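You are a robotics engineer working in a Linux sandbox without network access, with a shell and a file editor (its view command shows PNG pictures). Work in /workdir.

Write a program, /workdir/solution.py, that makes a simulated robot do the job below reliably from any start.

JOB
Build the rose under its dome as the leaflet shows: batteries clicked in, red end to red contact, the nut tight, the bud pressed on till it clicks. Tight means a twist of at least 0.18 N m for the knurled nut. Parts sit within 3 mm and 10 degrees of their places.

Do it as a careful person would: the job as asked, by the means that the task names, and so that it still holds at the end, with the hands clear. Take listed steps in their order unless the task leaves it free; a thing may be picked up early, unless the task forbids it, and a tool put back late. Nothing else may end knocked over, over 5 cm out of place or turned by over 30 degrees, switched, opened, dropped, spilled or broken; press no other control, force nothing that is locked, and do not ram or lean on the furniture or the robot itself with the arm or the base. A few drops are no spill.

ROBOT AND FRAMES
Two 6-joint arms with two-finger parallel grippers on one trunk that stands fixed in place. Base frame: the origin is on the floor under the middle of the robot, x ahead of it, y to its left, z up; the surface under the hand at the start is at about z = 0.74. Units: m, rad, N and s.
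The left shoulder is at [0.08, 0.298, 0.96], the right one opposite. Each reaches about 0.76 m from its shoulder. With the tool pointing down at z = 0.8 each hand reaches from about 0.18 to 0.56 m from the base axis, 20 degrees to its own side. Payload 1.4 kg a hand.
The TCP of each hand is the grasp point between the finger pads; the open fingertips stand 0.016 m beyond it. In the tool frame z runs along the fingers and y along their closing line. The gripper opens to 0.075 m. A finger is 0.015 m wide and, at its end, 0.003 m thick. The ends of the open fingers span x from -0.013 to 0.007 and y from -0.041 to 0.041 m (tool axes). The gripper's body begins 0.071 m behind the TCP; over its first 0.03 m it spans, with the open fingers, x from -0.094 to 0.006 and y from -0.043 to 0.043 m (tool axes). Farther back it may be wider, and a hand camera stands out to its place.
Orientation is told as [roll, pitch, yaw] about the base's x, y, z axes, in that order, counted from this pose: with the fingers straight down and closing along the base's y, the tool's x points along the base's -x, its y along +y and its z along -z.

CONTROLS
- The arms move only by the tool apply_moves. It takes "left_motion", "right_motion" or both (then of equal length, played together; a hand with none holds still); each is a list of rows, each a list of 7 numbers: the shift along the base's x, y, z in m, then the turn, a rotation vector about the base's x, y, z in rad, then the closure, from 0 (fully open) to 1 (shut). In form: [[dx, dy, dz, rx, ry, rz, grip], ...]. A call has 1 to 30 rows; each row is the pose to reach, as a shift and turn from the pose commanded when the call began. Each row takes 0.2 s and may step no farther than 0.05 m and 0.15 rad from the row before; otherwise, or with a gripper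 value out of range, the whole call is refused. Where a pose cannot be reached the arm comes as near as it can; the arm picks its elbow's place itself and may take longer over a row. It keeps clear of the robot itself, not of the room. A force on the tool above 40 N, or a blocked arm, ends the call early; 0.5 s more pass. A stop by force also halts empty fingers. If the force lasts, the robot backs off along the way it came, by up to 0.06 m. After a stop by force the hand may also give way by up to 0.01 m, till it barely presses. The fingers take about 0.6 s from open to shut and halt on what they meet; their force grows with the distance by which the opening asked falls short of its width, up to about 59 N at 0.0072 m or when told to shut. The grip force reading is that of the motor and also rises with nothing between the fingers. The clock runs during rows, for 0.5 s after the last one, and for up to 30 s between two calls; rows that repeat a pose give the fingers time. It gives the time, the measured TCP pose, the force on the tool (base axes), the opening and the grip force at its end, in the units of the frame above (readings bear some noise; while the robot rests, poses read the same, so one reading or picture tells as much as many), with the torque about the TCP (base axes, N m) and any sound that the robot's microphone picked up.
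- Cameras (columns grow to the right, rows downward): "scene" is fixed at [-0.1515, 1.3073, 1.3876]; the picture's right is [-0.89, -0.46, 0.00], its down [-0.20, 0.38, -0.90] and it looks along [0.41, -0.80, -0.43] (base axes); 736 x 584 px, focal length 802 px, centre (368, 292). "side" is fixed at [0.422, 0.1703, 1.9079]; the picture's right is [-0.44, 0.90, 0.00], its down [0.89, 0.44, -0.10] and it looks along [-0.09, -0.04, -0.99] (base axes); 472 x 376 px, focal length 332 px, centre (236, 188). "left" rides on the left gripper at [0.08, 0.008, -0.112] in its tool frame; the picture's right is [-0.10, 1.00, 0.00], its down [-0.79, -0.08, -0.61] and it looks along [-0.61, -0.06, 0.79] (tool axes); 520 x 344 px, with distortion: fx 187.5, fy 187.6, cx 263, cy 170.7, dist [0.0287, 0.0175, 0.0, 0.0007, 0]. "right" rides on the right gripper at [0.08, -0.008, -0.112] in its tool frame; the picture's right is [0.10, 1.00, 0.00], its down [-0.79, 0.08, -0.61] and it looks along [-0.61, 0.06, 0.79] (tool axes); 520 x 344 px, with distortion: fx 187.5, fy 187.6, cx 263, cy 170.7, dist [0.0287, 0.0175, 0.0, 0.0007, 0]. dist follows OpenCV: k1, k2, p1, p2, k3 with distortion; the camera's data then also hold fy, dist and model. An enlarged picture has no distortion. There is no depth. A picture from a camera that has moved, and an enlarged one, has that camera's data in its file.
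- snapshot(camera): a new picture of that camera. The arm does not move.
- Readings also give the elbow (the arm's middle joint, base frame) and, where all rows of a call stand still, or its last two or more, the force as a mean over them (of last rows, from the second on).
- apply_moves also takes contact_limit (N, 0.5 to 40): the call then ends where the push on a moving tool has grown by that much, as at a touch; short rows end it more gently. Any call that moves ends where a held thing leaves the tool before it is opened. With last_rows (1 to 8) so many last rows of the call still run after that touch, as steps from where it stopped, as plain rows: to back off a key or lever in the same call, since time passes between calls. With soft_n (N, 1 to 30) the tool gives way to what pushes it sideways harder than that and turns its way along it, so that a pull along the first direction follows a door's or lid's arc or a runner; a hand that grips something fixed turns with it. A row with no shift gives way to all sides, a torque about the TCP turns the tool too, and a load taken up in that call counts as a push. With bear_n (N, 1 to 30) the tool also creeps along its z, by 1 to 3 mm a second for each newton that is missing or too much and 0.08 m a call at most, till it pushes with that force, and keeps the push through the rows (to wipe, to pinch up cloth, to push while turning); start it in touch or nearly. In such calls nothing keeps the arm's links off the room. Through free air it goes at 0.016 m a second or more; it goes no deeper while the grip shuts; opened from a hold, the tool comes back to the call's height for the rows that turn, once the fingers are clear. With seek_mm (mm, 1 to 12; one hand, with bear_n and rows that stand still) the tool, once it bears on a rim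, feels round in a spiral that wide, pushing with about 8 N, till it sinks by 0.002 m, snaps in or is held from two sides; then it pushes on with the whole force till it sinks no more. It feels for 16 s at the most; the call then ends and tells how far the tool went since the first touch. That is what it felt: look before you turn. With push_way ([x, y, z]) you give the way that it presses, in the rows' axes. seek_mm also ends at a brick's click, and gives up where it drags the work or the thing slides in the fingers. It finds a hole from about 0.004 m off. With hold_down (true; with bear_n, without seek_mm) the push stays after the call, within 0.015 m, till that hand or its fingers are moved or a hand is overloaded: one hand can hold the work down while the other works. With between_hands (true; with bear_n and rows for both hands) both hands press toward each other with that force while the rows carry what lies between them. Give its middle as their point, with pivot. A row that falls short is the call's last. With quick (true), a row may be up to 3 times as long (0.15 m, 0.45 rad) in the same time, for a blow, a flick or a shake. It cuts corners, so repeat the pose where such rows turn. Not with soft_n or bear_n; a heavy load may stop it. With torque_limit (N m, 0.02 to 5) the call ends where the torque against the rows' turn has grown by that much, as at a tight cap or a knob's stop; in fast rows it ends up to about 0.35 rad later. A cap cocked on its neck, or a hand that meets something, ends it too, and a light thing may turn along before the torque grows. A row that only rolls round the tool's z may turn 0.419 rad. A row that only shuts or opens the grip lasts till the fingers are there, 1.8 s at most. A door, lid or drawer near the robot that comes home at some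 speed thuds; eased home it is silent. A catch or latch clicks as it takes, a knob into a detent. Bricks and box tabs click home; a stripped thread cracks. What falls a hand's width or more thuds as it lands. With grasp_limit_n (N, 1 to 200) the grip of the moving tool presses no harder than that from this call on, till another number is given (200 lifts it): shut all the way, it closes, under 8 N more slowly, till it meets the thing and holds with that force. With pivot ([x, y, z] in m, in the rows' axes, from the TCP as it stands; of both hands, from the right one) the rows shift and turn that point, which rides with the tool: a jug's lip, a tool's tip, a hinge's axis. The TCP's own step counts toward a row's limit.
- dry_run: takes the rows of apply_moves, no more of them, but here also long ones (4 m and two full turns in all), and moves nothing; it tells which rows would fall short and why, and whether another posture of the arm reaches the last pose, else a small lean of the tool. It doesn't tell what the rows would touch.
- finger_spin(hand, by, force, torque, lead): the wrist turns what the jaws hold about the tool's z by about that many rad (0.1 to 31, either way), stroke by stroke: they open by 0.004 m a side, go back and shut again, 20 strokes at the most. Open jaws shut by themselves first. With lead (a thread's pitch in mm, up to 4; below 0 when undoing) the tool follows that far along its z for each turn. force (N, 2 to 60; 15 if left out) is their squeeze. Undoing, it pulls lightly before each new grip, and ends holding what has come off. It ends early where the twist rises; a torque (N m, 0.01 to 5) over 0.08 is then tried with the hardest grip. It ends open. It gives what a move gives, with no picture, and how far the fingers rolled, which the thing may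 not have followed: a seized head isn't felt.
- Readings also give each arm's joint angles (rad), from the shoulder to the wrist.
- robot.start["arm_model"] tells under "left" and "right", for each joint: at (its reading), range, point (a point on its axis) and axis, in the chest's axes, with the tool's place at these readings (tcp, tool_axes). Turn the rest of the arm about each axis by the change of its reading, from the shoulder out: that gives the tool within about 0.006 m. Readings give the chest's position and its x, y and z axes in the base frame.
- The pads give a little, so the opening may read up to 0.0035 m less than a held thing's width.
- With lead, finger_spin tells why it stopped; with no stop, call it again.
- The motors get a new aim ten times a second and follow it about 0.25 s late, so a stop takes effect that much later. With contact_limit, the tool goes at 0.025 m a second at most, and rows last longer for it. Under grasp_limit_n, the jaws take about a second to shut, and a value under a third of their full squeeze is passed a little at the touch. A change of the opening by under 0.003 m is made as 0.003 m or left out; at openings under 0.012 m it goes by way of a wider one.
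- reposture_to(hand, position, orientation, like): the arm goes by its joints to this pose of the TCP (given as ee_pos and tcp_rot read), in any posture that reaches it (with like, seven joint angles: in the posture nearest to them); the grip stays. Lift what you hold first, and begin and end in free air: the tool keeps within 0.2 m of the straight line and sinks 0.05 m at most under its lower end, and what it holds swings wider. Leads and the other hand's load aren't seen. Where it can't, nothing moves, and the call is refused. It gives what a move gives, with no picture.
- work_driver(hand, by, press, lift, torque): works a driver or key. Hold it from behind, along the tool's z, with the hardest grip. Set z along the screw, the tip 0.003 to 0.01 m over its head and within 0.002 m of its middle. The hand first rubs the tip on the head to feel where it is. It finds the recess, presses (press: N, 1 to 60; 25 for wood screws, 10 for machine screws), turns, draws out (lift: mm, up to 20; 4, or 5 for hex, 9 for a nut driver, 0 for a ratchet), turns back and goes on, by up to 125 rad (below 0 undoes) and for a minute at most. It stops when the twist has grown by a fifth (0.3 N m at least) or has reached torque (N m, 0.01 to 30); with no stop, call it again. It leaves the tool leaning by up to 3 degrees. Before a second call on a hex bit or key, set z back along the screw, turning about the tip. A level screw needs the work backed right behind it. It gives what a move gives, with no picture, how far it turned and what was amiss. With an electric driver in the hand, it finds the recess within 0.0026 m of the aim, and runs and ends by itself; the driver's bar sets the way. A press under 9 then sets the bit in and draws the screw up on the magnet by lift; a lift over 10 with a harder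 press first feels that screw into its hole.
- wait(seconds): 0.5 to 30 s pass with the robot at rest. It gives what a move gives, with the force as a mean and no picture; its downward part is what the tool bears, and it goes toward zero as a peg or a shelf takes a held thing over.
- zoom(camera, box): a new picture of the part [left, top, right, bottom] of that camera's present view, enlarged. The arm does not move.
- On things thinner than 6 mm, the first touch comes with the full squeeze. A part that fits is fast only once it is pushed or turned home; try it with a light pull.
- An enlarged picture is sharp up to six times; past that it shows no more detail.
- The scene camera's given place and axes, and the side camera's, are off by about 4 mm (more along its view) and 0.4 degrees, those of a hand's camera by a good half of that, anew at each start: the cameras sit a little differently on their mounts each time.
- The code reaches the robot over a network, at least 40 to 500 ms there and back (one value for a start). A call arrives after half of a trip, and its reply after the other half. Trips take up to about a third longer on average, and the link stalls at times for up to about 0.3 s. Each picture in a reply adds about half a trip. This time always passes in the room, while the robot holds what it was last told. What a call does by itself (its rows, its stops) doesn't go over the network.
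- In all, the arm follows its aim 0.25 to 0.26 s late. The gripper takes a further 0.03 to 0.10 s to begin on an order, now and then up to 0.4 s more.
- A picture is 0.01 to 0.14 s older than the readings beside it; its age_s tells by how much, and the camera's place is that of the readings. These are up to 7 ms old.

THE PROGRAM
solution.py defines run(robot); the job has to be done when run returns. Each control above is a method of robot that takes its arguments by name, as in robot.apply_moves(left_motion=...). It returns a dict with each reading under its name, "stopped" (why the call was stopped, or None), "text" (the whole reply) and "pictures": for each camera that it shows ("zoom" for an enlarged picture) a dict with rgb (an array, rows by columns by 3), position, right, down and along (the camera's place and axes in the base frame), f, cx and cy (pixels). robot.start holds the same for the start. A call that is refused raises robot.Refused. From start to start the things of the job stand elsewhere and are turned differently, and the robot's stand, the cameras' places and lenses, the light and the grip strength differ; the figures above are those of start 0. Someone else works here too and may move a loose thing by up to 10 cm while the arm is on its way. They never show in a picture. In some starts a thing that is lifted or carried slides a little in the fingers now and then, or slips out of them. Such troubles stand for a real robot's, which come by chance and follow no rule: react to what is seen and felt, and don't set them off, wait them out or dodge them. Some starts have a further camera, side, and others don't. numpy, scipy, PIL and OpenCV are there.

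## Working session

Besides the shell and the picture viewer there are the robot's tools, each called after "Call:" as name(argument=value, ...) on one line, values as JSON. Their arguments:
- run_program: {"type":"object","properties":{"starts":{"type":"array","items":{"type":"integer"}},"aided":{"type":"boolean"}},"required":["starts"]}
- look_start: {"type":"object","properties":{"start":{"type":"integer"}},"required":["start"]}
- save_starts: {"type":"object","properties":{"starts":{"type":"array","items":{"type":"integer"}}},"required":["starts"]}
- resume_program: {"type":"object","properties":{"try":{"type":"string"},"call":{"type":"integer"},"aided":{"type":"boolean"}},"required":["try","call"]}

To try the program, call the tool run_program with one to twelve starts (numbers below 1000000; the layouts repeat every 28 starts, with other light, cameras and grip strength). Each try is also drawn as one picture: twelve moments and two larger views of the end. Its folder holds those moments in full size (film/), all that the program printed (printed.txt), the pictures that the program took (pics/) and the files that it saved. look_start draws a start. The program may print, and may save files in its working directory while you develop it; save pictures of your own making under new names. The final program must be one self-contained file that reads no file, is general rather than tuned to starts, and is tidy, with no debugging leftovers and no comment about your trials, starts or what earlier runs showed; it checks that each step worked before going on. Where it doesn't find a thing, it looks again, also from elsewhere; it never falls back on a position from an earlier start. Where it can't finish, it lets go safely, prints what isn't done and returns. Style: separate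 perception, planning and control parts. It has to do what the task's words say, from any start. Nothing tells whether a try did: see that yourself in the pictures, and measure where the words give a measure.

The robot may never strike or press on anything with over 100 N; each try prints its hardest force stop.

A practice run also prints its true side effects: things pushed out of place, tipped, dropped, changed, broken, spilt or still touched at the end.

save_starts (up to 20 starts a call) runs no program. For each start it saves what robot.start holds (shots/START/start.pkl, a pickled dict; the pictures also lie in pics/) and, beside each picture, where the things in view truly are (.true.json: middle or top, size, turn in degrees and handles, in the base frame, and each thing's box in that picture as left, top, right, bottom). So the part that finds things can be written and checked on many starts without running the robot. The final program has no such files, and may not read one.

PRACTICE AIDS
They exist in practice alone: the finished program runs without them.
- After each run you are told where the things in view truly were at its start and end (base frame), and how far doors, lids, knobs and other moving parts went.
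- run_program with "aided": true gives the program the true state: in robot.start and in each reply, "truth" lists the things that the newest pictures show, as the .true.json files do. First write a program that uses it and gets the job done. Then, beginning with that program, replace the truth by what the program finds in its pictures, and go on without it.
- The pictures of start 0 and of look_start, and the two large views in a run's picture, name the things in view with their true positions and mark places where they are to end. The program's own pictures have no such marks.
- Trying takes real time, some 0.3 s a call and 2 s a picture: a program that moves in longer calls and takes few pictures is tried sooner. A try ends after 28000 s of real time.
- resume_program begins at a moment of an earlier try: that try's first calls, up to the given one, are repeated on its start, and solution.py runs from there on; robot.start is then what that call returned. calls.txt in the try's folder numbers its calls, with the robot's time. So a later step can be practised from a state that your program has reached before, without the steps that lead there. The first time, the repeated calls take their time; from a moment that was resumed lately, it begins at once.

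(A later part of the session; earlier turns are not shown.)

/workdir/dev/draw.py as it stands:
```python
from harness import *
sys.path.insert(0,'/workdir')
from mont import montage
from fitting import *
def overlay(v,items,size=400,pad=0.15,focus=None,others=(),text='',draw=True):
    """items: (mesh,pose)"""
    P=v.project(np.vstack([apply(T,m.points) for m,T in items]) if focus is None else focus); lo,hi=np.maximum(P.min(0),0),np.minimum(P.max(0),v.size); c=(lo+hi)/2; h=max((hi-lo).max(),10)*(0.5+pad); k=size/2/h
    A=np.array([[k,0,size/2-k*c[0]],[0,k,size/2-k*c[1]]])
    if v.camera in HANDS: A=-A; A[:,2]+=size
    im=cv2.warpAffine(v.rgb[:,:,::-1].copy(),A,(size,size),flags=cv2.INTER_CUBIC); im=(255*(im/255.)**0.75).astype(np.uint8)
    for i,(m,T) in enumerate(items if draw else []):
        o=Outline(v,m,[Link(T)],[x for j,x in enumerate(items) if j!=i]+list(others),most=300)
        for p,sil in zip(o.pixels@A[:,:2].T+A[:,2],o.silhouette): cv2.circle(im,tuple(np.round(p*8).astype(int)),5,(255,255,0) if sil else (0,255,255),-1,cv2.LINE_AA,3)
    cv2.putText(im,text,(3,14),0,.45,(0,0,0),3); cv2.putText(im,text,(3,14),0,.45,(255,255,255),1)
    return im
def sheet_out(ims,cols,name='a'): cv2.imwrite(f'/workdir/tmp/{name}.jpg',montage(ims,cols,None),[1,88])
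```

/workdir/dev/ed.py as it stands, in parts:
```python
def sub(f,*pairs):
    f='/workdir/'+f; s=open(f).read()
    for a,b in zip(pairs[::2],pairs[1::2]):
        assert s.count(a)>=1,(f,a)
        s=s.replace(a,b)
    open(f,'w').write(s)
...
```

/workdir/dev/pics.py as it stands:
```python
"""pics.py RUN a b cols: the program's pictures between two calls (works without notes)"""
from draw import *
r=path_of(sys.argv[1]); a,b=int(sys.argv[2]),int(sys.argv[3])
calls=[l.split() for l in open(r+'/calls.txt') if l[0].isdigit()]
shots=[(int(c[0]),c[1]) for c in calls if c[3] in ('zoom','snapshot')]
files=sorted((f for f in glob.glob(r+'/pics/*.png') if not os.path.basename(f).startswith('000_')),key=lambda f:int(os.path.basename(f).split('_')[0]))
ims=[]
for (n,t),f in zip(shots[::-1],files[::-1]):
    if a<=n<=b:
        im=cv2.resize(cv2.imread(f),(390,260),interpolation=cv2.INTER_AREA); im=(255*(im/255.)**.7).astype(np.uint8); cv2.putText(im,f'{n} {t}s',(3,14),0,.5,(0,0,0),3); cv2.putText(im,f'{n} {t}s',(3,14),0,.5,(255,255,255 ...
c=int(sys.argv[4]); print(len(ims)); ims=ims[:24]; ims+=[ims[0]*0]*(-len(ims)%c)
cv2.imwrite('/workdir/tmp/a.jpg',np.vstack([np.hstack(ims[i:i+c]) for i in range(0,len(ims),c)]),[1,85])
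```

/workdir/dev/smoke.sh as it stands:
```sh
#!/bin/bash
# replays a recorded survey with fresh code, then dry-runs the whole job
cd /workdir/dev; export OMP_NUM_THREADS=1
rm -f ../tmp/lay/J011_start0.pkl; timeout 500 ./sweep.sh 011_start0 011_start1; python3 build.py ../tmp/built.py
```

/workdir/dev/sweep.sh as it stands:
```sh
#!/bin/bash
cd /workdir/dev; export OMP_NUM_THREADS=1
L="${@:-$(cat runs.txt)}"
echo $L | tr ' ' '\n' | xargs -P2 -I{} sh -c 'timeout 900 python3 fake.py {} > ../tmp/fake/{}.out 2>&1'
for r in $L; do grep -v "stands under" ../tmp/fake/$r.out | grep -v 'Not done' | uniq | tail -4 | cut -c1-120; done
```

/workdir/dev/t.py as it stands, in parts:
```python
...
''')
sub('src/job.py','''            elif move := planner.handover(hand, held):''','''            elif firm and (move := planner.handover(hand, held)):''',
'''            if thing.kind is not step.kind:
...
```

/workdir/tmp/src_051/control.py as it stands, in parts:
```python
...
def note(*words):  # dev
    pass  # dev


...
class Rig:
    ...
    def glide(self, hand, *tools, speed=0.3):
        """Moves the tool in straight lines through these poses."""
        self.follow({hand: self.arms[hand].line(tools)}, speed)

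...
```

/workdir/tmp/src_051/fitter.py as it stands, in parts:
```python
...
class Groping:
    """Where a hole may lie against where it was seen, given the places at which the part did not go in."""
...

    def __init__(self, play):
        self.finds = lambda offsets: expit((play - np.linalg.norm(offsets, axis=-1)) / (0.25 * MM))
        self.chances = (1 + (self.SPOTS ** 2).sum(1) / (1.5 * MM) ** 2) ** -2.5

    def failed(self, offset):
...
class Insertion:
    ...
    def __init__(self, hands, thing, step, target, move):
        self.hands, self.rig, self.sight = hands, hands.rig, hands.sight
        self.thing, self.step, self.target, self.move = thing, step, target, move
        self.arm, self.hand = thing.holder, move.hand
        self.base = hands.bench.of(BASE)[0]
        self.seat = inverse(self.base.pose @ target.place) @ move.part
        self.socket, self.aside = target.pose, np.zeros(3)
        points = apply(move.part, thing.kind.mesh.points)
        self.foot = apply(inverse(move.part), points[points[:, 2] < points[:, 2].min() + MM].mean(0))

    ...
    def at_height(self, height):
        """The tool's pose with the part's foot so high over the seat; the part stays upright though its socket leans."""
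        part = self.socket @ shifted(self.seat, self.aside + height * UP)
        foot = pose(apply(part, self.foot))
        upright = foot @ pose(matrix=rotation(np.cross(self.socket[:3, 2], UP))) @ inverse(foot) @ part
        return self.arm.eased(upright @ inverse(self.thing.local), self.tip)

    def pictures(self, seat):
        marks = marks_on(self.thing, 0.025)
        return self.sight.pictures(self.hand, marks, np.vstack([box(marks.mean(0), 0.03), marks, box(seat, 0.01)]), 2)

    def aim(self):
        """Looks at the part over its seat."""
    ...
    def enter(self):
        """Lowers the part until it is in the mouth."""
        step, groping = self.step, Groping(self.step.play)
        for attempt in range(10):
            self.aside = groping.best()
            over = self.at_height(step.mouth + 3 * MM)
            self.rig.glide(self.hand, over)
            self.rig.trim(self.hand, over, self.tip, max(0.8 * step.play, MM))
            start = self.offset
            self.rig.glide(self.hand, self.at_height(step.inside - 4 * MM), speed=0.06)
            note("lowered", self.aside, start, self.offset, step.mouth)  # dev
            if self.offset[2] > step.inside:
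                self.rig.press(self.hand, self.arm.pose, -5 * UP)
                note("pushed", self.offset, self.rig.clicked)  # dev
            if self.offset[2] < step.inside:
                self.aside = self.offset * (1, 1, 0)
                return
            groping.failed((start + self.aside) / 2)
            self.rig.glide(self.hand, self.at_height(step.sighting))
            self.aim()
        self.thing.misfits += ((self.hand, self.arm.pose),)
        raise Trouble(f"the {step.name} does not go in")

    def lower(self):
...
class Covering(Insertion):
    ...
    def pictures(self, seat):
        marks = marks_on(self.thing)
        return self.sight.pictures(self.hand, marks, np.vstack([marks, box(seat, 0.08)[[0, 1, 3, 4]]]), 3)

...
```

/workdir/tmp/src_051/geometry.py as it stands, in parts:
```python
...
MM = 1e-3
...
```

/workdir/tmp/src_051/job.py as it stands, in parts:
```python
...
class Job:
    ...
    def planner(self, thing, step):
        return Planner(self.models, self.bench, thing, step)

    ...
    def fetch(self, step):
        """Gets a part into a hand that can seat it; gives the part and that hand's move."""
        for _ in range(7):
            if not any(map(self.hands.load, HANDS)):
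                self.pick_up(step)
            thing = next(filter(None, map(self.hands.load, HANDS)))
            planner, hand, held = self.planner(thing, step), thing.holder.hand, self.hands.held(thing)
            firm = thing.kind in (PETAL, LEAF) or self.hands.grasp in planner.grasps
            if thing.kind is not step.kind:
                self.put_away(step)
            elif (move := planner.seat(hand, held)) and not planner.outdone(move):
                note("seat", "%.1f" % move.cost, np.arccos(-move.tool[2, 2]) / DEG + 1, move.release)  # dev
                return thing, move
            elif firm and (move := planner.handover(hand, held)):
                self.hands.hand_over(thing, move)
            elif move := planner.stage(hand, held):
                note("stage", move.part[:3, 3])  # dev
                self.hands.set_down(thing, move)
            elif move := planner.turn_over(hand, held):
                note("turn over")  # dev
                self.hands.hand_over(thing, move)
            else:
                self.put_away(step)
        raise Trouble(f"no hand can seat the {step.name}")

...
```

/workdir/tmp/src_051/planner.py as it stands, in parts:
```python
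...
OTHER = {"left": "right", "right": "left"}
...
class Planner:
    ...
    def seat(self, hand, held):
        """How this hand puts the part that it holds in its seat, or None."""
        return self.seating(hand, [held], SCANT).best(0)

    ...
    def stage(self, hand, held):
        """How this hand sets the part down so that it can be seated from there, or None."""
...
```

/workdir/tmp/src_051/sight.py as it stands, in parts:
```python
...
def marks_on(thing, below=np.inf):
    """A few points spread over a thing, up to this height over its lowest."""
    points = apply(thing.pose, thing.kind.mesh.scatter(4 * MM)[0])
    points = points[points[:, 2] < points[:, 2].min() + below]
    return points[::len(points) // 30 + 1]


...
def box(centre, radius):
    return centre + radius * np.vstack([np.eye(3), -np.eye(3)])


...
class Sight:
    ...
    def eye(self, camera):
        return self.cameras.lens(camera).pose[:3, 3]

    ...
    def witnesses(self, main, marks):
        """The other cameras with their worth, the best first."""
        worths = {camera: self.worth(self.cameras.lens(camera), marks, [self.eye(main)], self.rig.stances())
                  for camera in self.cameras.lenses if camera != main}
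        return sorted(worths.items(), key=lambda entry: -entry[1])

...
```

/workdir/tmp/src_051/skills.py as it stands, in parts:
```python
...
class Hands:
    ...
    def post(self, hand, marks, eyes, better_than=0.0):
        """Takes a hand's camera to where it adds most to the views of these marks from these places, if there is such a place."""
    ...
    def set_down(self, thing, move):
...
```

```bash
cd /workdir && cat src/planner.py | grep -v "^from\|^import"
```

```text
# ----------------------------------------------------------------------------
# Choosing hands and grasps: straight to the seat, by way of the other hand, or by way of the table.
# ----------------------------------------------------------------------------
PARKED = np.array([-0.4, -0.55, 1.6, 1.3, np.pi / 2, 0])
LIFT = 0.035
SCANT = 0.03
HANDOVER_COST, STAGING_COST, MISFIT_COST = 2.5, 4.0, 2.0
POOR_SNATCH, POOR_DRAG = 1.8, 1.1
POSES_AT_ONCE = 10000
OTHER = {"left": "right", "right": "left"}
MEETINGS = np.array([pose(place, matrix) for place in [(0.36, 0, 0.88), (0.42, 0.1, 0.88), (0.42, -0.1, 0.88), (0.4, 0, 0.97)]
                     for matrix in Rotation.random(1200, 0).as_matrix()])

ATTITUDES = np.array([pose(matrix=matrix) for matrix in Rotation.random(120000, 1).as_matrix() if matrix[2, 2] < -0.2])


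def strain(model, tools, slack=0.06):
    """How awkward each tool pose is for the arm; endless if it leaves the joints less than this slack.

    The arm is unsure at full stretch, and with its wrist over its foot.
    """
    if tools.size > 16 * POSES_AT_ONCE:
        halves = np.array_split(tools.reshape(-1, 4, 4), 2)
        return np.concatenate([strain(model, half, slack) for half in halves]).reshape(tools.shape[:-2])
    joints = model.solve(tools)
    cost = 5 * (np.clip(0.4 - model.chain.room(joints), 0, None) ** 2).sum(-1) + 0.7 * (1 + tools[..., 2, 2])
    cost += 60 * np.clip(model.sure_elbow - joints[..., 2], 0, None) ** 2
    cost += 250 * np.clip(0.14 - np.linalg.norm(model.chain.wrist(tools)[..., :2], axis=-1), 0, None) ** 2
    return np.where(model.slack(joints) > slack, cost, np.inf)


def alike(poses, other, distance, angle):
    """Which of these poses lie within this distance and angle of another."""
    return ((np.linalg.norm(poses[..., :3, 3] - other[:3, 3], axis=-1) < distance)
            & ((poses[..., :3, :3] * other[:3, :3]).sum((-1, -2)) > 1 + 2 * np.cos(angle)))


def lean_of(tools):
    """How far the fingers point away from straight down."""
    return np.arccos(np.clip(-tools[..., 2, 2], -1, 1))


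def cheapest(entries):
    """The best result among (lower bound, function) entries; each function gives something with a cost, or None."""
    best = None
    for bound, settle in sorted(entries, key=lambda entry: entry[0]):
        if bound >= (best.cost - 0.03 if best else np.inf):
            break
        result = settle()
        if result and (best is None or result.cost < best.cost):
            best = result
    return best


def lowest(bounds, settle, most):
    """As cheapest, for an array of bounds and a function of their index."""
    order = np.argsort(bounds, axis=None)[:most]
    return cheapest((bounds.flat[flat], lambda flat=flat: settle(*np.unravel_index(flat, bounds.shape))) for flat in order)


class Move:
    """A hand's pose at a part, with the opening on the way in or out, and the height at which it lets go.

    If it has a shift, the hand drags the part by that.
    """

    shift = None

    def __init__(self, hand, grasp, part, opening, cost, release=0.0):
        self.hand, self.grasp, self.part, self.opening, self.cost, self.release = hand, grasp, part, opening, cost, release

    @property
    def tool(self):
        return self.part @ self.grasp.pose

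    def dearer(self, extra):
        return Move(self.hand, self.grasp, self.part, self.opening, self.cost + extra, self.release)


class Choices:
    """The costs of these grasps on a part at any of these poses; bounds are by reach alone.

    The more slack is asked of the joints, the more room is asked round the hand.
    """

    def __init__(self, model, obstacles, parts, grasps, slack):
        self.model, self.obstacles, self.parts, self.grasps, self.slack = model, obstacles, parts, grasps, slack
        self.margin = 1.2 * MM if slack > SCANT else 0.0
        self.known = {}

    def reach(self, *ways):
        return np.max([strain(self.model, tools, self.slack) for tools in ways], 0)

    def tightness(self, tools, width):
        """The cost of the least clearance at these poses."""
        balls = arm_balls(self.model, self.model.solve(np.array(tools)), width)
        room = table_room(balls).min() + 0.5 * MM
        for posture in balls:
            if not room > self.margin:
                return np.inf
            room = min(room, self.obstacles.room(posture, 4 * MM))
        return 0.2 * (4 - room / MM) if room > self.margin else np.inf

    def best(self, index):
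        if index not in self.known:
            self.known[index] = cheapest(
                (bounds.min(), lambda rank=rank, bounds=bounds: lowest(bounds, lambda turn: self.settle(index, turn, rank), 6))
                for rank, bounds in enumerate(self.bounds[index].reshape(len(self.parts), -1).T))
        return self.known[index]

    @property
    def least(self):
        return self.bounds.reshape(len(self.grasps), -1).min(1)


def tips_over_table(tools, widths):
    """Whether the fingers and the palm stay over the table, for tool poses by grasp."""
    corners = np.vstack([finger_rings(0)[[0, 2, -1]].reshape(-1, 3) * MM, [(0.093, 0.013, -0.1), (0.007, 0.02, -0.062)]])
    heights = (tools[..., 2, [0, 2]] @ corners[:, [0, 2]].T - abs(tools[..., 2, 1:2]) * (corners[:, 1] + widths[:, None, None] / 2))
    return heights.min(-1) + tools[..., 2, 3] > TABLE_HEIGHT + 0.9 * MM


class Picks(Choices):
    def __init__(self, model, obstacles, parts, grasps, slack):
        super().__init__(model, obstacles, parts, grasps, slack)
        tools = parts @ np.array([grasp.pose for grasp in grasps])[:, None]
        self.bounds = self.reach(tools, backed(tools, STANDOFF), shifted(tools, LIFT * UP / 2))
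        self.bounds += np.array([grasp.cost + 1.5 * (grasp.passes and grasp.kind not in (BUD, STEM)) for grasp in grasps])[:, None]
        self.bounds[~tips_over_table(tools, np.array([grasp.openings[-1] for grasp in grasps]))] = np.inf

    def settle(self, index, turn, _):
        grasp, moves = self.grasps[index], []
        tool = self.parts[turn] @ grasp.pose
        shut = self.tightness([tool, shifted(tool, LIFT * UP / 2)], grasp.width + 2 * MM)
        for rank, opening in enumerate(grasp.openings if shut < np.inf else ()):
            if grasp.fits(opening):
                cost = max(shut, self.tightness([backed(tool, back) for back in (0, 0.015, STANDOFF)], opening)) + 0.25 * rank
                moves.append(Move(self.model.hand, grasp, self.parts[turn], opening, self.bounds[index, turn] + cost))
                if cost <= shut + 0.25 * (rank + 1):
                    break
        return min((move for move in moves if move.cost < np.inf), key=lambda move: move.cost, default=None)


class Places(Choices):
    """The part comes straight down from the entry height and is let go at one of the release heights, each dearer by early."""

    def __init__(self, model, obstacles, parts, grasps, slack, entry, releases, early=0.3):
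        super().__init__(model, obstacles, parts, grasps, slack)
        self.entry, self.releases = entry, releases
        tools = parts @ np.array([grasp.settled for grasp in grasps])[:, None]
        top = self.reach(shifted(tools, entry * UP)) / 2
        lowered = [shifted(tools, release * UP) for release in releases]
        self.bounds = np.stack([np.maximum(top, self.reach(low, backed(low, 0.03))) + early * rank
                                for rank, low in enumerate(lowered)], -1)
        self.bounds[~tips_over_table(tools, np.array([grasp.width for grasp in grasps])) & (releases[-1] < 5 * MM)] = np.inf

    def settle(self, index, turn, rank):
        grasp, release = self.grasps[index], self.releases[rank]
        tool = shifted(self.parts[turn] @ grasp.settled, release * UP)
        way, opening = [backed(tool, back) for back in (0, 0.012, 0.03)], grasp.width + 7 * MM
        cost = self.tightness(way, opening)
        if cost > 0.1:
            opening = grasp.width + 3 * MM
            cost = self.tightness(way, opening) + 0.1
        if cost < np.inf:
            cost = max(cost, self.tightness([shifted(tool, share * (self.entry - release) * UP) for share in (0.1, 0.4, 1)],
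                                            grasp.width))
        cost += self.bounds[index, turn, rank]
        return Move(self.model.hand, grasp, self.parts[turn], opening, cost, release) if cost < np.inf else None


@lru_cache(64)
def hand_surface(width):
    return Obstacles([hand_balls(width)[:, :3]])


class Planner:
    """Plans for one part and one step, on the bench as it is now."""

    def __init__(self, models, bench, thing, step):
        self.models, self.bench, self.thing, self.kind, self.step = models, bench, thing, thing.kind, step
        self.shapes = [other.shape for other in bench.things if other is not thing]
        self.obstacles = {hand: Obstacles.of(self.shapes, arm_balls(models[OTHER[hand]], PARKED, 0.04, fine=False)[:, :3])
                          for hand in HANDS}
        self.grasps = grasps_of(self.kind)
        self.seats = bench.of(BASE)[0].pose @ step.seat @ self.kind.turns
        self.places = {hand: self.seating(hand, self.grasps, 0.1) for hand in HANDS}
        self.handovers = {}

    def seating(self, hand, grasps, slack):
        """The choices of seating the part; those with the hand leaning as it did in a misfit are dearer."""
        step = self.step
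        places = Places(self.models[hand], self.obstacles[hand], self.seats, grasps, slack, step.entry, step.releases,
                        1.2 if step.clicks else 0.3)
        places.bounds[[not grasp.places for grasp in grasps]] = np.inf
        leans = lean_of(self.seats @ np.array([grasp.settled for grasp in grasps])[:, None])
        for failed_hand, failed in self.thing.misfits:
            places.bounds[(abs(leans - lean_of(failed)) < 15 * DEG) & (failed_hand == hand)] += MISFIT_COST
        return places

    def seat(self, hand, held):
        """How this hand puts the part that it holds in its seat, or None."""
        return self.seating(hand, [held], SCANT).best(0)

    def outdone(self, move):
        """Whether, after a misfit, it is better to take the part another way than to seat it by this move."""
        ways = [(self.handover, HANDOVER_COST), (self.stage, 1.0)] if self.thing.misfits else []
        return any((other := way(move.hand, move.grasp)) and other.cost + extra < move.cost for way, extra in ways)

    def meeting(self, giver, held, taken):
        """The part's pose at which the two hands can both hold it."""
        taker = OTHER[giver]
        giving, taking = MEETINGS @ held.settled, MEETINGS @ taken.pose
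        bounds = strain(self.models[giver], giving) + strain(self.models[taker], taking)
        bounds += (strain(self.models[giver], backed(giving, 0.03)) + strain(self.models[taker], backed(taking, STANDOFF))) / 9

        def settle(index):
            balls = [arm_balls(self.models[hand], self.models[hand].solve(tool), 0.02, fine=False)
                     for hand, tool in ((giver, giving[index]), (taker, backed(taking[index], STANDOFF)))]
            room = min(self.obstacles[giver].room(balls[0]), self.obstacles[taker].room(balls[1]), *map(table_room, balls),
                       Obstacles([balls[0][:, :3]]).room(balls[1]))
            return Move(taker, taken, MEETINGS[index], taken.openings[0], bounds[index] / 2) if room > 0.02 else None

        return lowest(bounds, settle, 25)

    def taking(self, giver, held, bounds, sequel, most):
        """The best grasp by which the other hand takes the part over; the sequel gives what it then does."""

        def settle(index):
            taken = self.grasps[index]
            between_hands = inverse(held.settled) @ taken.pose
            coming = moved(np.array([backed(between_hands, back) for back in (0, 0.02)]), hand_balls(round(taken.openings[0], 3)))
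            room = hand_surface(round(held.width + 4 * MM, 3)).room(coming, 0.02).min()
            after = room > 6 * MM and taken.fits(taken.openings[0]) and sequel(index)
            meeting = after and self.meeting(giver, held, taken)
            return meeting and meeting.dearer(after.cost + taken.cost + 30 * (0.02 - room))

        return lowest(bounds + [grasp.cost + 0.4 for grasp in self.grasps], settle, most)

    def handover(self, giver, held):
        """How the other hand takes the part over so that it can seat it, or None."""
        places, key = self.places[OTHER[giver]], (giver, held.settled.tobytes())
        if key not in self.handovers:
            bounds = np.where([grasp.passes or held.passes for grasp in self.grasps], places.least, np.inf)
            self.handovers[key] = self.taking(giver, held, bounds, places.best, 60)
        return self.handovers[key]

    def turn_over(self, giver, held):
        """As handover, by any grasp, or by one from which the part can be handed back for seating."""
        places = self.places[OTHER[giver]]
        return (self.taking(giver, held, places.least, places.best, 600)
                or self.taking(giver, held, np.where([grasp.passes for grasp in self.grasps], 4.0, np.inf),
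                               lambda index: self.handover(OTHER[giver], self.grasps[index]), 20))

    def onward(self, hand):
        """For each grasp, a lower bound of what it costs to seat the part straight away, and by the other hand."""
        passing = self.places[OTHER[hand]].least[[grasp.passes for grasp in self.grasps]].min(initial=np.inf)
        return self.places[hand].least, np.array([np.inf if grasp.passes else HANDOVER_COST + 1 + passing
                                                  for grasp in self.grasps])

    def picks(self, hand, parts, grasps):
        """The choices of picking the part up; those like one that has failed are dearer."""
        picks = Picks(self.models[hand], self.obstacles[hand], parts, grasps, 0.05)
        for failed in self.thing.failures:
            picks.bounds += 0.8 * alike(parts @ np.array([grasp.pose for grasp in grasps])[:, None], failed, 0.01, 0.4)
        return picks

    def pick(self, part, staging=True):
        """The best way to pick the part up from this pose, with all that follows counted in, or None."""
        entries = []
        for hand in HANDS:
            picks = self.picks(hand, part @ self.kind.turns, self.grasps)
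            direct, passed = self.onward(hand)
            ways = [(direct, lambda index, hand=hand: self.places[hand].best(index), 0),
                    (passed, lambda index, hand=hand: self.handover(hand, self.grasps[index]), HANDOVER_COST)]
            if staging:
                extra = STAGING_COST * (1 + len(self.thing.stages)) + 2 * HANDOVER_COST * (self.kind is PETAL)
                ways.append((self.put_down_bounds(hand) + extra, None, extra))
            for bounds, sequel, extra in ways:
                def settle(index, picks=picks, sequel=sequel, extra=extra, bounds=bounds):
                    move = picks.best(index)
                    if move and not sequel:
                        return move.dearer(bounds[index])
                    after = move and sequel(index)
                    return after and move.dearer(after.cost + extra)

                totals = picks.least + bounds
                entries += [(totals[index], lambda index=index, settle=settle: settle(index))
                            for index in np.argsort(totals)[:120] if totals[index] < np.inf]
        return cheapest(entries)

    def attitudes(self, hand, part, most):
        """Some orientations in which the fingertips get to the part's near side; first those that leave the palm room."""
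        model, middle = self.models[hand], apply(part, self.kind.mesh.middle)
        tools = pose(middle + 0.016 * unit((model.chain.foot - middle) * (1, 1, 0)) + 3 * MM * UP) @ ATTITUDES @ pose(-TIP)
        tools = tools[strain(model, tools, 0.05) < np.inf]
        tools = tools[apply(tools, PALM.points)[..., 2].min(-1) > TABLE_HEIGHT + 5 * MM][:4 * most]
        cramped = self.obstacles[hand].room(moved(tools, padded(PALM, 20 * MM, 0)), 0.02) < 0.014
        return tools[np.argsort(cramped, kind="stable")[:most], :3, :3]

    def snatch(self, part):
        """The best makeshift way to pick the part up from this pose, or None."""
        moves = []
        for hand in HANDS:
            grasps = snatches(self.kind, part, self.attitudes(hand, part, 700))
            if grasps:
                picks = self.picks(hand, part[None], grasps)
                moves.append(lowest(picks.least, picks.best, 400))
        return min(filter(None, moves), key=lambda move: move.cost, default=None)

    def slides(self, part):
        """The shifts by which the part can slide over the table, each with how much nearer and roomier it then lies."""
        points, found = moved(part, padded(self.kind.mesh, 3 * MM, 0))[:, None], []
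        middle, obstacles = apply(part, self.kind.mesh.middle), self.obstacles[HANDS[0]]

        def ease(shift):
            stretch = min(np.linalg.norm((middle + shift - model.chain.foot)[:2]) for model in self.models.values())
            return 1.5 * obstacles.room(points + np.r_[shift, 0], 0.03).min() - max(stretch, 0.6)

        allowed, before = (obstacles.room(points, 2 * MM) < 2 * MM).sum() + 1, ease(0 * UP)
        for angle in np.arange(16) * np.pi / 8:
            for step in range(1, 13):
                shift = 5 * MM * step * np.array([np.cos(angle), np.sin(angle), 0])
                if ((obstacles.room(points + np.r_[shift, 0], 2 * MM) < 2 * MM).sum() > allowed
                        or cv2.pointPolygonTest(self.bench.corners, (middle + shift)[:2], True) < 0.04):
                    break
                found += [(ease(shift) - before, shift)] if step % 4 == 0 else []
        return sorted(found, key=lambda entry: 0.3 * np.linalg.norm(entry[1]) - entry[0])

    def hold_down(self, part, holds, shift):
        """The best hold for dragging the part by this shift, or None."""
        moves, parts = [], np.array([shifted(part, share * shift) for share in (0, 0.3, 0.6, 1)])
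        for hand in filter(holds.get, HANDS):
            ways = self.picks(hand, parts, holds[hand])

            def settle(index):
                tools = parts @ ways.grasps[index].pose
                move = Move(hand, ways.grasps[index], part, 0.0, ways.bounds[index].max())
                move.cost, move.shift = move.cost + ways.tightness([*tools, backed(tools[0], STANDOFF)], 0.0), shift
                return move if move.cost < np.inf else None

            moves.append(lowest(ways.bounds.max(1), settle, 250))
        return min(filter(None, moves), key=lambda move: move.cost, default=None)

    def drag(self, part):
        """How a hand drags a flat part toward where it is easier to pick up, or None; a poor hold lasts only a short way."""
        if self.kind not in (PETAL, LEAF) or apply(part, self.kind.mesh.points)[:, 2].min() > TABLE_HEIGHT + 6 * MM:
            return None
        holds = {hand: holds_down(self.kind, part, self.attitudes(hand, part, 700)) for hand in HANDS}
        gains = {move: gain for gain, shift in self.slides(part)[:30] if (move := self.hold_down(part, holds, shift))}
        return next((move for move in sorted(gains, key=lambda move: move.cost * np.linalg.norm(move.shift) - 0.8 * gains[move])
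                     if gains[move] > 5 * MM or self.pick(shifted(part, move.shift))), None)

    def make_do(self, part):
        """A good makeshift pinch or else a good drag, or None; a part may shoot out of a poor one."""
        moves = ((way(part), most) for way, most in ((self.snatch, POOR_SNATCH), (self.drag, POOR_DRAG)))
        return next((move for move, most in moves if move and move.cost < most), None)

    def confirm(self, move, part):
        """The same grasp on the part at this pose, if it can still be had, or None."""
        picks = Picks(self.models[move.hand], self.obstacles[move.hand], part[None], [move.grasp], SCANT)
        picks.bounds[:] = picks.reach(part[None] @ move.grasp.pose)
        return picks.best(0)

    def press(self):
        """How a hand presses the part home, with the arm as stiff as may be, or None."""
        spots, grasps, moves = pose(self.thing.top) @ COVER.turns, presses(self.kind), []
        for hand, model in self.models.items():
            ways = Places(model, self.obstacles[hand], spots, grasps, 0.06, LIFT, np.array([-MM, MM]))
            moves += [move.dearer(500 * model.give(model.solve(move.tool), UP))
                      for move in filter(None, map(ways.best, range(len(grasps))))]
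        return min(moves, key=lambda move: move.cost, default=None)

    def rest_poses(self, spots):
        rests = [shifted(rest, -apply(rest, self.kind.mesh.middle) * (1, 1, 0)) for rest in self.kind.rests]
        return np.array([pose(spot) @ at(yaw=yaw) @ rest for spot in spots for rest in rests
                         for yaw in (range(0, 360, 20) if abs(rest[2, 2]) < 0.99 else range(0, 90, 30))]).reshape(-1, 4, 4)

    def put_down_bounds(self, hand):
        """For each grasp, how well the hand could set the part down at rest before itself."""
        parts = self.rest_poses([(0.42, 0.05 * self.models[hand].chain.side, TABLE_HEIGHT)])
        parts = (parts[:, None] @ self.kind.turns[::max(1, len(self.kind.turns) // 12)]).reshape(-1, 4, 4)
        least = Places(self.models[hand], None, parts, self.grasps, 0.05, LIFT, np.array([2 * MM])).least
        return np.minimum(least, 3)

    def free_spots(self, count=10):
        """Bare places on the table, as wide apart and as roomy as may be."""
        spots = np.stack(np.meshgrid(np.arange(0.24, 0.6, 0.015), np.arange(-0.35, 0.35, 0.015), [TABLE_HEIGHT]), -1).reshape(-1, 3)
        ground = np.vstack([surface(*shape)[::3] for shape in self.shapes]) * (1, 1, 0)
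        room = cKDTree(ground).query(spots * (1, 1, 0))[0]
        room = np.minimum(room, [cv2.pointPolygonTest(self.bench.corners, spot[:2], True) - 0.01 for spot in spots])
        worth = np.minimum(room - self.kind.footprint, 0.04)
        worth = np.where(worth > 5 * MM, worth + 0.06 - 0.1 * np.linalg.norm(spots[:, :2] - (0.4, 0), axis=1), 0)
        chosen = []
        while len(chosen) < count and worth.max() > 0:
            chosen.append(spots[worth.argmax()])
            worth[np.linalg.norm(spots - chosen[-1], axis=1) < 0.06] = 0
        return chosen

    def downs(self, hand, held, parts):
        """The ways to set the held part down in these poses."""
        laid = (parts[:, None] @ self.kind.turns).reshape(-1, 4, 4)
        return Places(self.models[hand], self.obstacles[hand], laid, [held], SCANT, LIFT, np.array([2 * MM]))

    def put_away(self, hand, held, part):
        """How this hand gets rid of the part on a bare spot: at rest if it can, else as it is held; or None."""
        spots = self.free_spots()
        hanging = pose(matrix=part[:3, :3]) @ pose(-self.kind.mesh.middle)
        hanging[2, 3] -= apply(hanging, self.kind.mesh.points)[:, 2].min()
        as_held = np.array([pose(spot + rise * MM * UP) @ at(yaw=yaw) @ hanging
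                            for rise in (0, 6, 15) for spot in spots for yaw in range(0, 360, 30)])
        for parts in (self.rest_poses(spots), *np.split(as_held, 3)) if spots else ():
            downs = self.downs(hand, held, parts)
            move = lowest(downs.bounds[0, :, 0], lambda index: downs.settle(0, index, 0), 40)
            if move:
                return move
        return None

    def stage(self, hand, held):
        """How this hand sets the part down so that it can be seated from there, or None."""
        parts, turns = self.rest_poses(self.free_spots()), self.kind.turns
        if not len(parts):
            return None
        downs = self.downs(hand, held, parts)
        laid = downs.parts
        down_bounds = downs.bounds.reshape(len(parts), len(turns))
        onward = np.full(len(parts), np.inf)
        again = sum(1.5 * alike(parts, stage, 0.03, 0.8) for stage in self.thing.stages) + np.zeros(len(parts))
        for taker in HANDS:
            costs = np.minimum(*self.onward(taker)) + [grasp.cost for grasp in self.grasps]
            chosen = [index for index in np.argsort(costs)[:4000 // len(turns) ** 2 + 12] if costs[index] < np.inf]
            if chosen:
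                picks = Picks(self.models[taker], None, laid, [self.grasps[index] for index in chosen], 0.15)
                costs = costs[chosen] - [self.grasps[index].cost for index in chosen]
                onward = np.minimum(onward, (picks.bounds + costs[:, None]).min(0).reshape(len(parts), -1).min(1))

        def settle(index):
            down = lowest(down_bounds[index], lambda turn: downs.settle(0, index * len(turns) + turn, 0), 5)
            after = down and self.pick(parts[index], staging=False)
            return after and down.dearer(after.cost + again[index])

        return lowest(down_bounds.min(1) + onward + again + 0.5, settle, 12)


def hardest_first(models, bench, steps):
    """Steps whose order is free, in the order that leaves the hands most room."""
    base, order = bench.of(BASE)[0], []

    def cost(step, before):
        trial = bench.without(*bench.loose(step.kind))
        trial.things += [Thing(other.kind, base.pose @ other.seat) for other in before if other is not step]
        places = Planner(models, trial, Thing(step.kind, np.eye(4)), step).places.values()
        return min((move.cost for way in places if (move := lowest(way.least, way.best, 60))), default=np.inf)

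    while len(steps) > 1:
        order.insert(0, min(steps, key=lambda step: cost(step, steps)))
        steps = [step for step in steps if step is not order[0]]
    return steps + order
```

```bash
cd /workdir && tail -150 runs/051_start27/calls.txt | awk '{printf "%s:%s:%s ", $1,$2,substr($4,1,2)}'; echo; cd dev && python3 pics.py 051_start27 700 765 6
```

```text
640:810.7:ap 641:812.9:ap 642:814.2:ap 643:815.5:ap 644:817.1:ap 645:817.1:zo 646:817.2:zo 647:817.7:sn 648:822.5:ap 649:822.5:zo 650:822.6:zo 651:824.5:ap 652:825.5:ap 653:827.2:ap 654:827.3:zo 655:830.5:ap 656:836.9:ap 657:838.2:ap 658:838.3:zo 659:838.4:zo 660:838.5:zo 661:840.6:ap 662:840.7:zo 663:840.8:zo 664:840.9:zo 665:842.9:ap 666:844.3:ap 667:845.6:ap 668:847.6:ap 669:848.6:ap 670:850.1:ap 671:850.2:zo 672:850.3:zo 673:850.4:zo 674:861.4:ap 675:864.4:ap 676:864.5:zo 677:864.6:zo 678:866.3:ap 679:867.7:ap 680:868.7:ap 681:870.7:ap 682:871.9:ap 683:873.3:ap 684:874.8:ap 685:874.9:zo 686:875.0:zo 687:875.4:sn 688:878.7:ap 689:879.4:re 690:879.5:zo 691:879.6:zo 692:881.7:ap 693:882.6:ap 694:884.4:ap 695:884.5:zo 696:884.6:zo 697:890.3:ap 698:894.5:ap 699:894.5:zo 700:894.6:zo 701:894.7:zo 702:894.8:zo 703:897.2:ap 704:899.8:ap 705:902.2:ap 706:904.7:ap 707:904.8:zo 708:904.9:zo 709:905.0:zo 710:905.1:zo 711:907.4:ap 712:908.8:ap 713:910.1:ap 714:911.5:ap 715:912.9:ap 716:914.2:ap 717:914.3:zo 718:914.4:zo 719:914.5:zo 720:914.6:zo 721:916.9:ap 722:917.0:zo 723:917.1:zo 724:917.2:zo 725:917.3:zo 726:919.7:ap 727:919.7:zo 728:919.8:zo 729:919.9:zo 730:920.0:zo 731:921.9:ap 732:923.2:ap 733:924.8:ap 734:924.8:zo 735:924.9:zo 736:925.0:zo 737:929.5:ap 738:932.5:ap 739:936.6:ap 740:936.7:zo 741:940.9:ap 742:941.0:zo 743:945.6:ap 744:949.5:ap 745:949.6:zo 746:952.7:ap 747:952.8:zo 748:954.9:ap 749:955.0:zo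 750:955.1:zo 751:956.0:sn 752:959.5:ap 753:959.6:zo 754:959.7:zo 755:961.7:ap 756:963.2:ap 757:966.8:ap 758:966.8:zo 759:966.9:zo 760:972.0:ap 761:976.2:ap 762:976.3:zo 763:976.4:zo 764:976.5:zo 765:976.6:zo 766:978.8:ap 767:981.5:ap 768:983.9:ap 769:986.5:ap 770:986.6:zo 771:986.7:zo 772:986.9:zo 773:986.9:zo 774:989.5:ap 775:990.9:ap 776:992.3:ap 777:993.6:ap 778:993.7:zo 779:993.8:zo 780:993.9:zo 781:994.0:zo 782:995.9:ap 783:996.8:ap 784:998.6:ap 785:998.7:zo 786:998.8:zo 787:998.9:zo 788:1003.4:ap 789:1006.2:ap 
37
```

View /workdir/tmp/a.jpg

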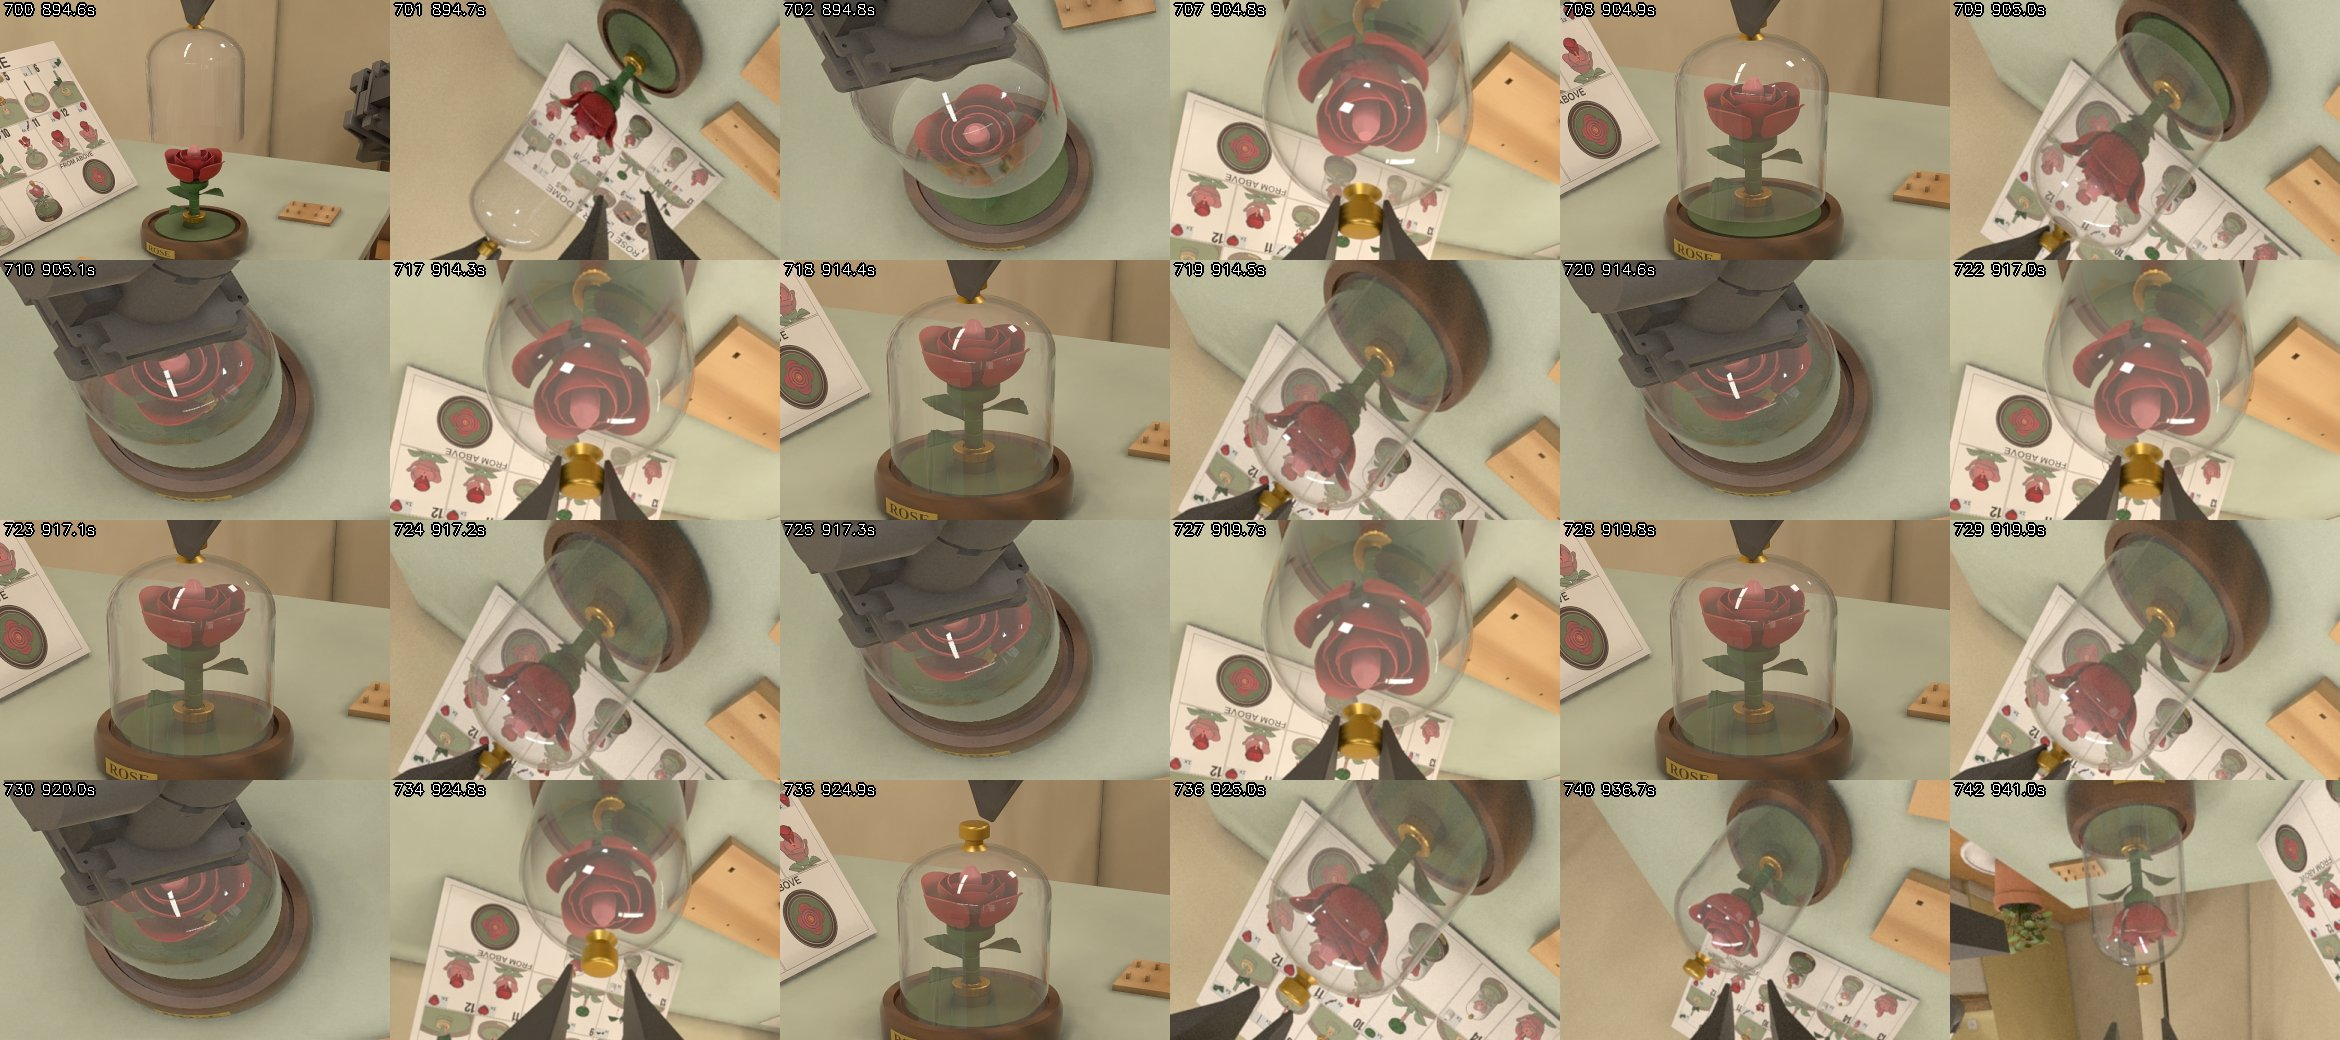

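```bash
cd /workdir && cat dev/ed.py && python3 - <<'EOF'
import sys; sys.path.insert(0,'dev')
from ed import *
sub('src/fitter.py','''    def __init__(self, play):
        self.finds = lambda offsets: expit((play - np.linalg.norm(offsets, axis=-1)) / (0.25 * MM))
        self.chances = (1 + (self.SPOTS ** 2).sum(1) / (1.5 * MM) ** 2) ** -2.5
''','''    def __init__(self, play, doubt):
        self.finds = lambda offsets: expit((play - np.linalg.norm(offsets, axis=-1)) / (0.25 * MM))
        self.chances = (1 + (self.SPOTS ** 2).sum(1) / doubt ** 2) ** -2.5
''','''        self.socket, self.aside = target.pose, np.zeros(3)
''','''        self.socket, self.aside, self.witnesses = target.pose, np.zeros(3), 2
''','''        return self.sight.pictures(self.hand, marks, np.vstack([box(marks.mean(0), 0.03), marks, box(seat, 0.01)]), 2)
''','''        points = np.vstack([box(marks.mean(0), 0.03), marks, box(seat, 0.01)])
        return self.sight.pictures(self.hand, marks, points, self.witnesses)

    def call_witness(self):
        """Brings the other hand's camera to a side from which the part's foot is not yet seen."""
        marks, other = marks_on(self.thing, 0.025), OTHER[self.hand]
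        cameras = [self.hand] + [camera for camera, worth in self.sight.witnesses(self.hand, marks)[:1] if worth > 0.12]
        self.hands.post(other, marks, [self.sight.eye(camera) for camera in {*cameras, other} - {other} or cameras])
        self.witnesses = 3
''','''        step, groping = self.step, Groping(self.step.play)
''','''        step, groping = self.step, Groping(self.step.play, 1.5 * MM * (1 + len(self.thing.misfits)))
''','''            self.rig.glide(self.hand, self.at_height(step.sighting))
            self.aim()
        self.thing.misfits''','''            self.rig.glide(self.hand, self.at_height(step.sighting))
            if attempt == 1:
                self.call_witness()
            self.aim()
        self.thing.misfits''')
EOF
grep -n "def call_witness" -A8 src/fitter.py; grep -n "misfits" src/*.py
```

```text
def sub(f,*pairs):
    f='/workdir/'+f; s=open(f).read()
    for a,b in zip(pairs[::2],pairs[1::2]):
        assert s.count(a)>=1,(f,a)
        s=s.replace(a,b)
    open(f,'w').write(s)
def cut(f,a,b,new=''):
    """replace from a up to (not including) b"""
    f='/workdir/'+f; s=open(f).read(); i=s.index(a); j=s.index(b,i+1) if b else len(s); open(f,'w').write(s[:i]+new+s[j:])
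103:    def call_witness(self):
104-        """Brings the other hand's camera to a side from which the part's foot is not yet seen."""
105-        marks, other = marks_on(self.thing, 0.025), OTHER[self.hand]
106-        cameras = [self.hand] + [camera for camera, worth in self.sight.witnesses(self.hand, marks)[:1] if worth > 0.12]
107-        self.hands.post(other, marks, [self.sight.eye(camera) for camera in {*cameras, other} - {other} or cameras])
108-        self.witnesses = 3
109-
110-    def aim(self):
111-        """Looks at the part over its seat."""
src/bench.py:27:    The failures are the tool poses at which picking it up has not worked, and the misfits the hands and tool poses
src/bench.py:31:    place, clicked, failures, misfits, stages = np.eye(4), False, (), (), ()
src/fitter.py:136:        step, groping = self.step, Groping(self.step.play, 1.5 * MM * (1 + len(self.thing.misfits)))
src/fitter.py:156:        self.thing.misfits += ((self.hand, self.arm.pose),)
src/planner.py:208:        for failed_hand, failed in self.thing.misfits:
src/planner.py:218:        ways = [(self.handover, HANDOVER_COST), (self.stage, 1.0)] if self.thing.misfits else []
```

```bash
cd /workdir && sed -n 20,45p src/bench.py && python3 - <<'EOF'
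import sys; sys.path.insert(0,'dev')
from ed import *
sub('src/fitter.py','''        marks, other = marks_on(self.thing, 0.025), OTHER[self.hand]
        cameras = [self.hand] + [camera for camera, worth in self.sight.witnesses(self.hand, marks)[:1] if worth > 0.12]
        self.hands.post(other, marks, [self.sight.eye(camera) for camera in {*cameras, other} - {other} or cameras])
''','''        marks = marks_on(self.thing, 0.025)
        cameras = self.hand, self.sight.witnesses(self.hand, marks)[0][0]
        self.hands.post(OTHER[self.hand], marks, [self.sight.eye(camera) for camera in cameras])
''')
sub('src/job.py','''            elif move := planner.stage(hand, held):
                note("stage", move.part[:3, 3])  # dev
                self.hands.set_down(thing, move)
''','''            elif move := planner.stage(hand, held):
                note("stage", move.part[:3, 3])  # dev
                self.hands.set_down(thing, move)
                if len(thing.stages) > 1 and (meant := planner.seat(hand, self.hands.grasp)):
                    thing.misfits += ((hand, meant.tool),)
''')
EOF
sed -n 1,75p src/grasps.py | grep -v "^from\|^import"
```

```text
SURE = 0.66


class Thing:
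    """Something on the bench, in a hand or on another thing; agreement is how well pictures bore its outline out.

    A part that is built in has a place: where it belongs in the base's frame, and may have been heard to click.
    The failures are the tool poses at which picking it up has not worked, and the misfits the hands and tool poses
    with which it did not go in; the stages are the poses in which it was set down.
    """

    place, clicked, failures, misfits, stages = np.eye(4), False, (), (), ()

    def __init__(self, kind, transform, agreement=1.0):
        self.kind, self.holder, self.local, self.agreement = kind, None, transform, agreement

    @property
    def pose(self):
        return self.local if self.holder is None else self.holder.pose @ self.local

    @pose.setter
    def pose(self, transform):
        self.local = transform if self.holder is None else inverse(self.holder.pose) @ transform

    def put_on(self, holder, transform):
        self.holder = holder

# ----------------------------------------------------------------------------
# Ways to hold each kind of part.
# ----------------------------------------------------------------------------
STANDOFF = 0.045
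TIP = np.array([0.9 * MM, 0, FINGERTIP])


def backed(tools, distance):
    """Tool poses drawn back along their fingers."""
    return tools @ pose(-distance * UP)


class Grasp:
    """A tool pose in the part's frame; settled is where it is once the part has swivelled into line with the pads."""

    def __init__(self, kind, transform, width, cost=0.0, settled=None, gaps=(7, 4.5, 2.8), places=True, passes=False):
        self.kind, self.pose, self.width, self.cost = kind, transform, width, cost
        self.settled = transform if settled is None else settled
        self.places, self.passes = places, passes
        self.openings = [min(width + 2 * gap * MM, FULL_OPENING) for gap in gaps]

    @lru_cache(4096)
    def fits(self, opening):
        """Whether the fingers get round the part at this opening, and shut on it where they should."""
        if not opening:
            return True
        part = own_surface(self.kind)
        coming = moved(np.array([backed(self.pose, back) for back in (0, 0.01, 0.025)]), hand_balls(round(opening, 3)))
        shut = moved(self.settled, hand_balls(round(self.width + 3 * MM, 3)))
        return part.room(coming, 2 * MM).min() > 1.5 * MM and part.room(shut, 2 * MM) > 0.6 * MM


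@lru_cache
def own_surface(kind):
    return Obstacles([surface(kind.mesh, np.eye(4))])


def pinch(centre, closing, approach, depth):
    """The tool pose with the fingertips this many millimetres beyond a point."""
    return pose(np.asarray(centre) * MM, frame(approach, closing)) @ at(0.45 * depth - 0.9, 0, depth - FINGERTIP / MM)


def on_pad(across, along):
    """Whether places, counted from the middle of a finger's end, lie on its face."""
    return (across < 5.3 * MM) & (across > 0.9 * along - 5.3 * MM) & (along <= 0)


def squared_up(kind, tool):
    """The tool pose near this one at which the fingers shut furthest on a thin part, and the width between them."""
    slopes = np.stack(np.meshgrid(*[np.linspace(-0.4, 0.4, 33)] * 2), -1).reshape(-1, 2)
    for _ in range(2):
        points = apply(inverse(tool), kind.mesh.scatter(MM)[0]) - TIP
        points = points[on_pad(points[:, 0], points[:, 2])]
        middle = points.mean(0)
        sides = points[:, 1] - slopes @ (points - middle)[:, [0, 2]].T
        highs, lows = (sides + 0.05 * points[:, 2]).max(1), (sides - 0.05 * points[:, 2]).min(1)
        best = (highs - lows).argmin()
        centre = TIP + (middle[0], (highs + lows)[best] / 2, middle[2])
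        tool = tool @ pose(centre, rotation([-slopes[best, 1], 0, slopes[best, 0]])) @ pose(-centre * (1, 0, 1))
    return tool, (highs - lows)[best]


def across_axis(kind, width, spots, tilts, yaws=(0,), **options):
    """Pinches across the part's axis; spots are (height, depth) in order of merit, tilt 0 comes from the top."""
    return [Grasp(kind, at(yaw=yaw) @ at(z=height, pitch=tilt) @ pinch((0, 0, 0), Y_AXIS, -UP, depth), width * MM,
                  0.15 * rank, **options)
```

```bash
cd /workdir && cat dev/full.py && timeout 500 dev/smoke.sh 2>&1 | tail; cp dev/full.py solution.py
```

```text
import sys; sys.path.insert(0,'/workdir/dev')
from devjob import *
def run(robot):
    J=begin(robot)
    if 280<=start_number()<560: tip_bud(J,start_number())
    J.run()
011_start0 62s robot 543s
011_start1 30s robot 583s
twice: {}
unused: []
undefined: set()
lines 4109 longest 132
```

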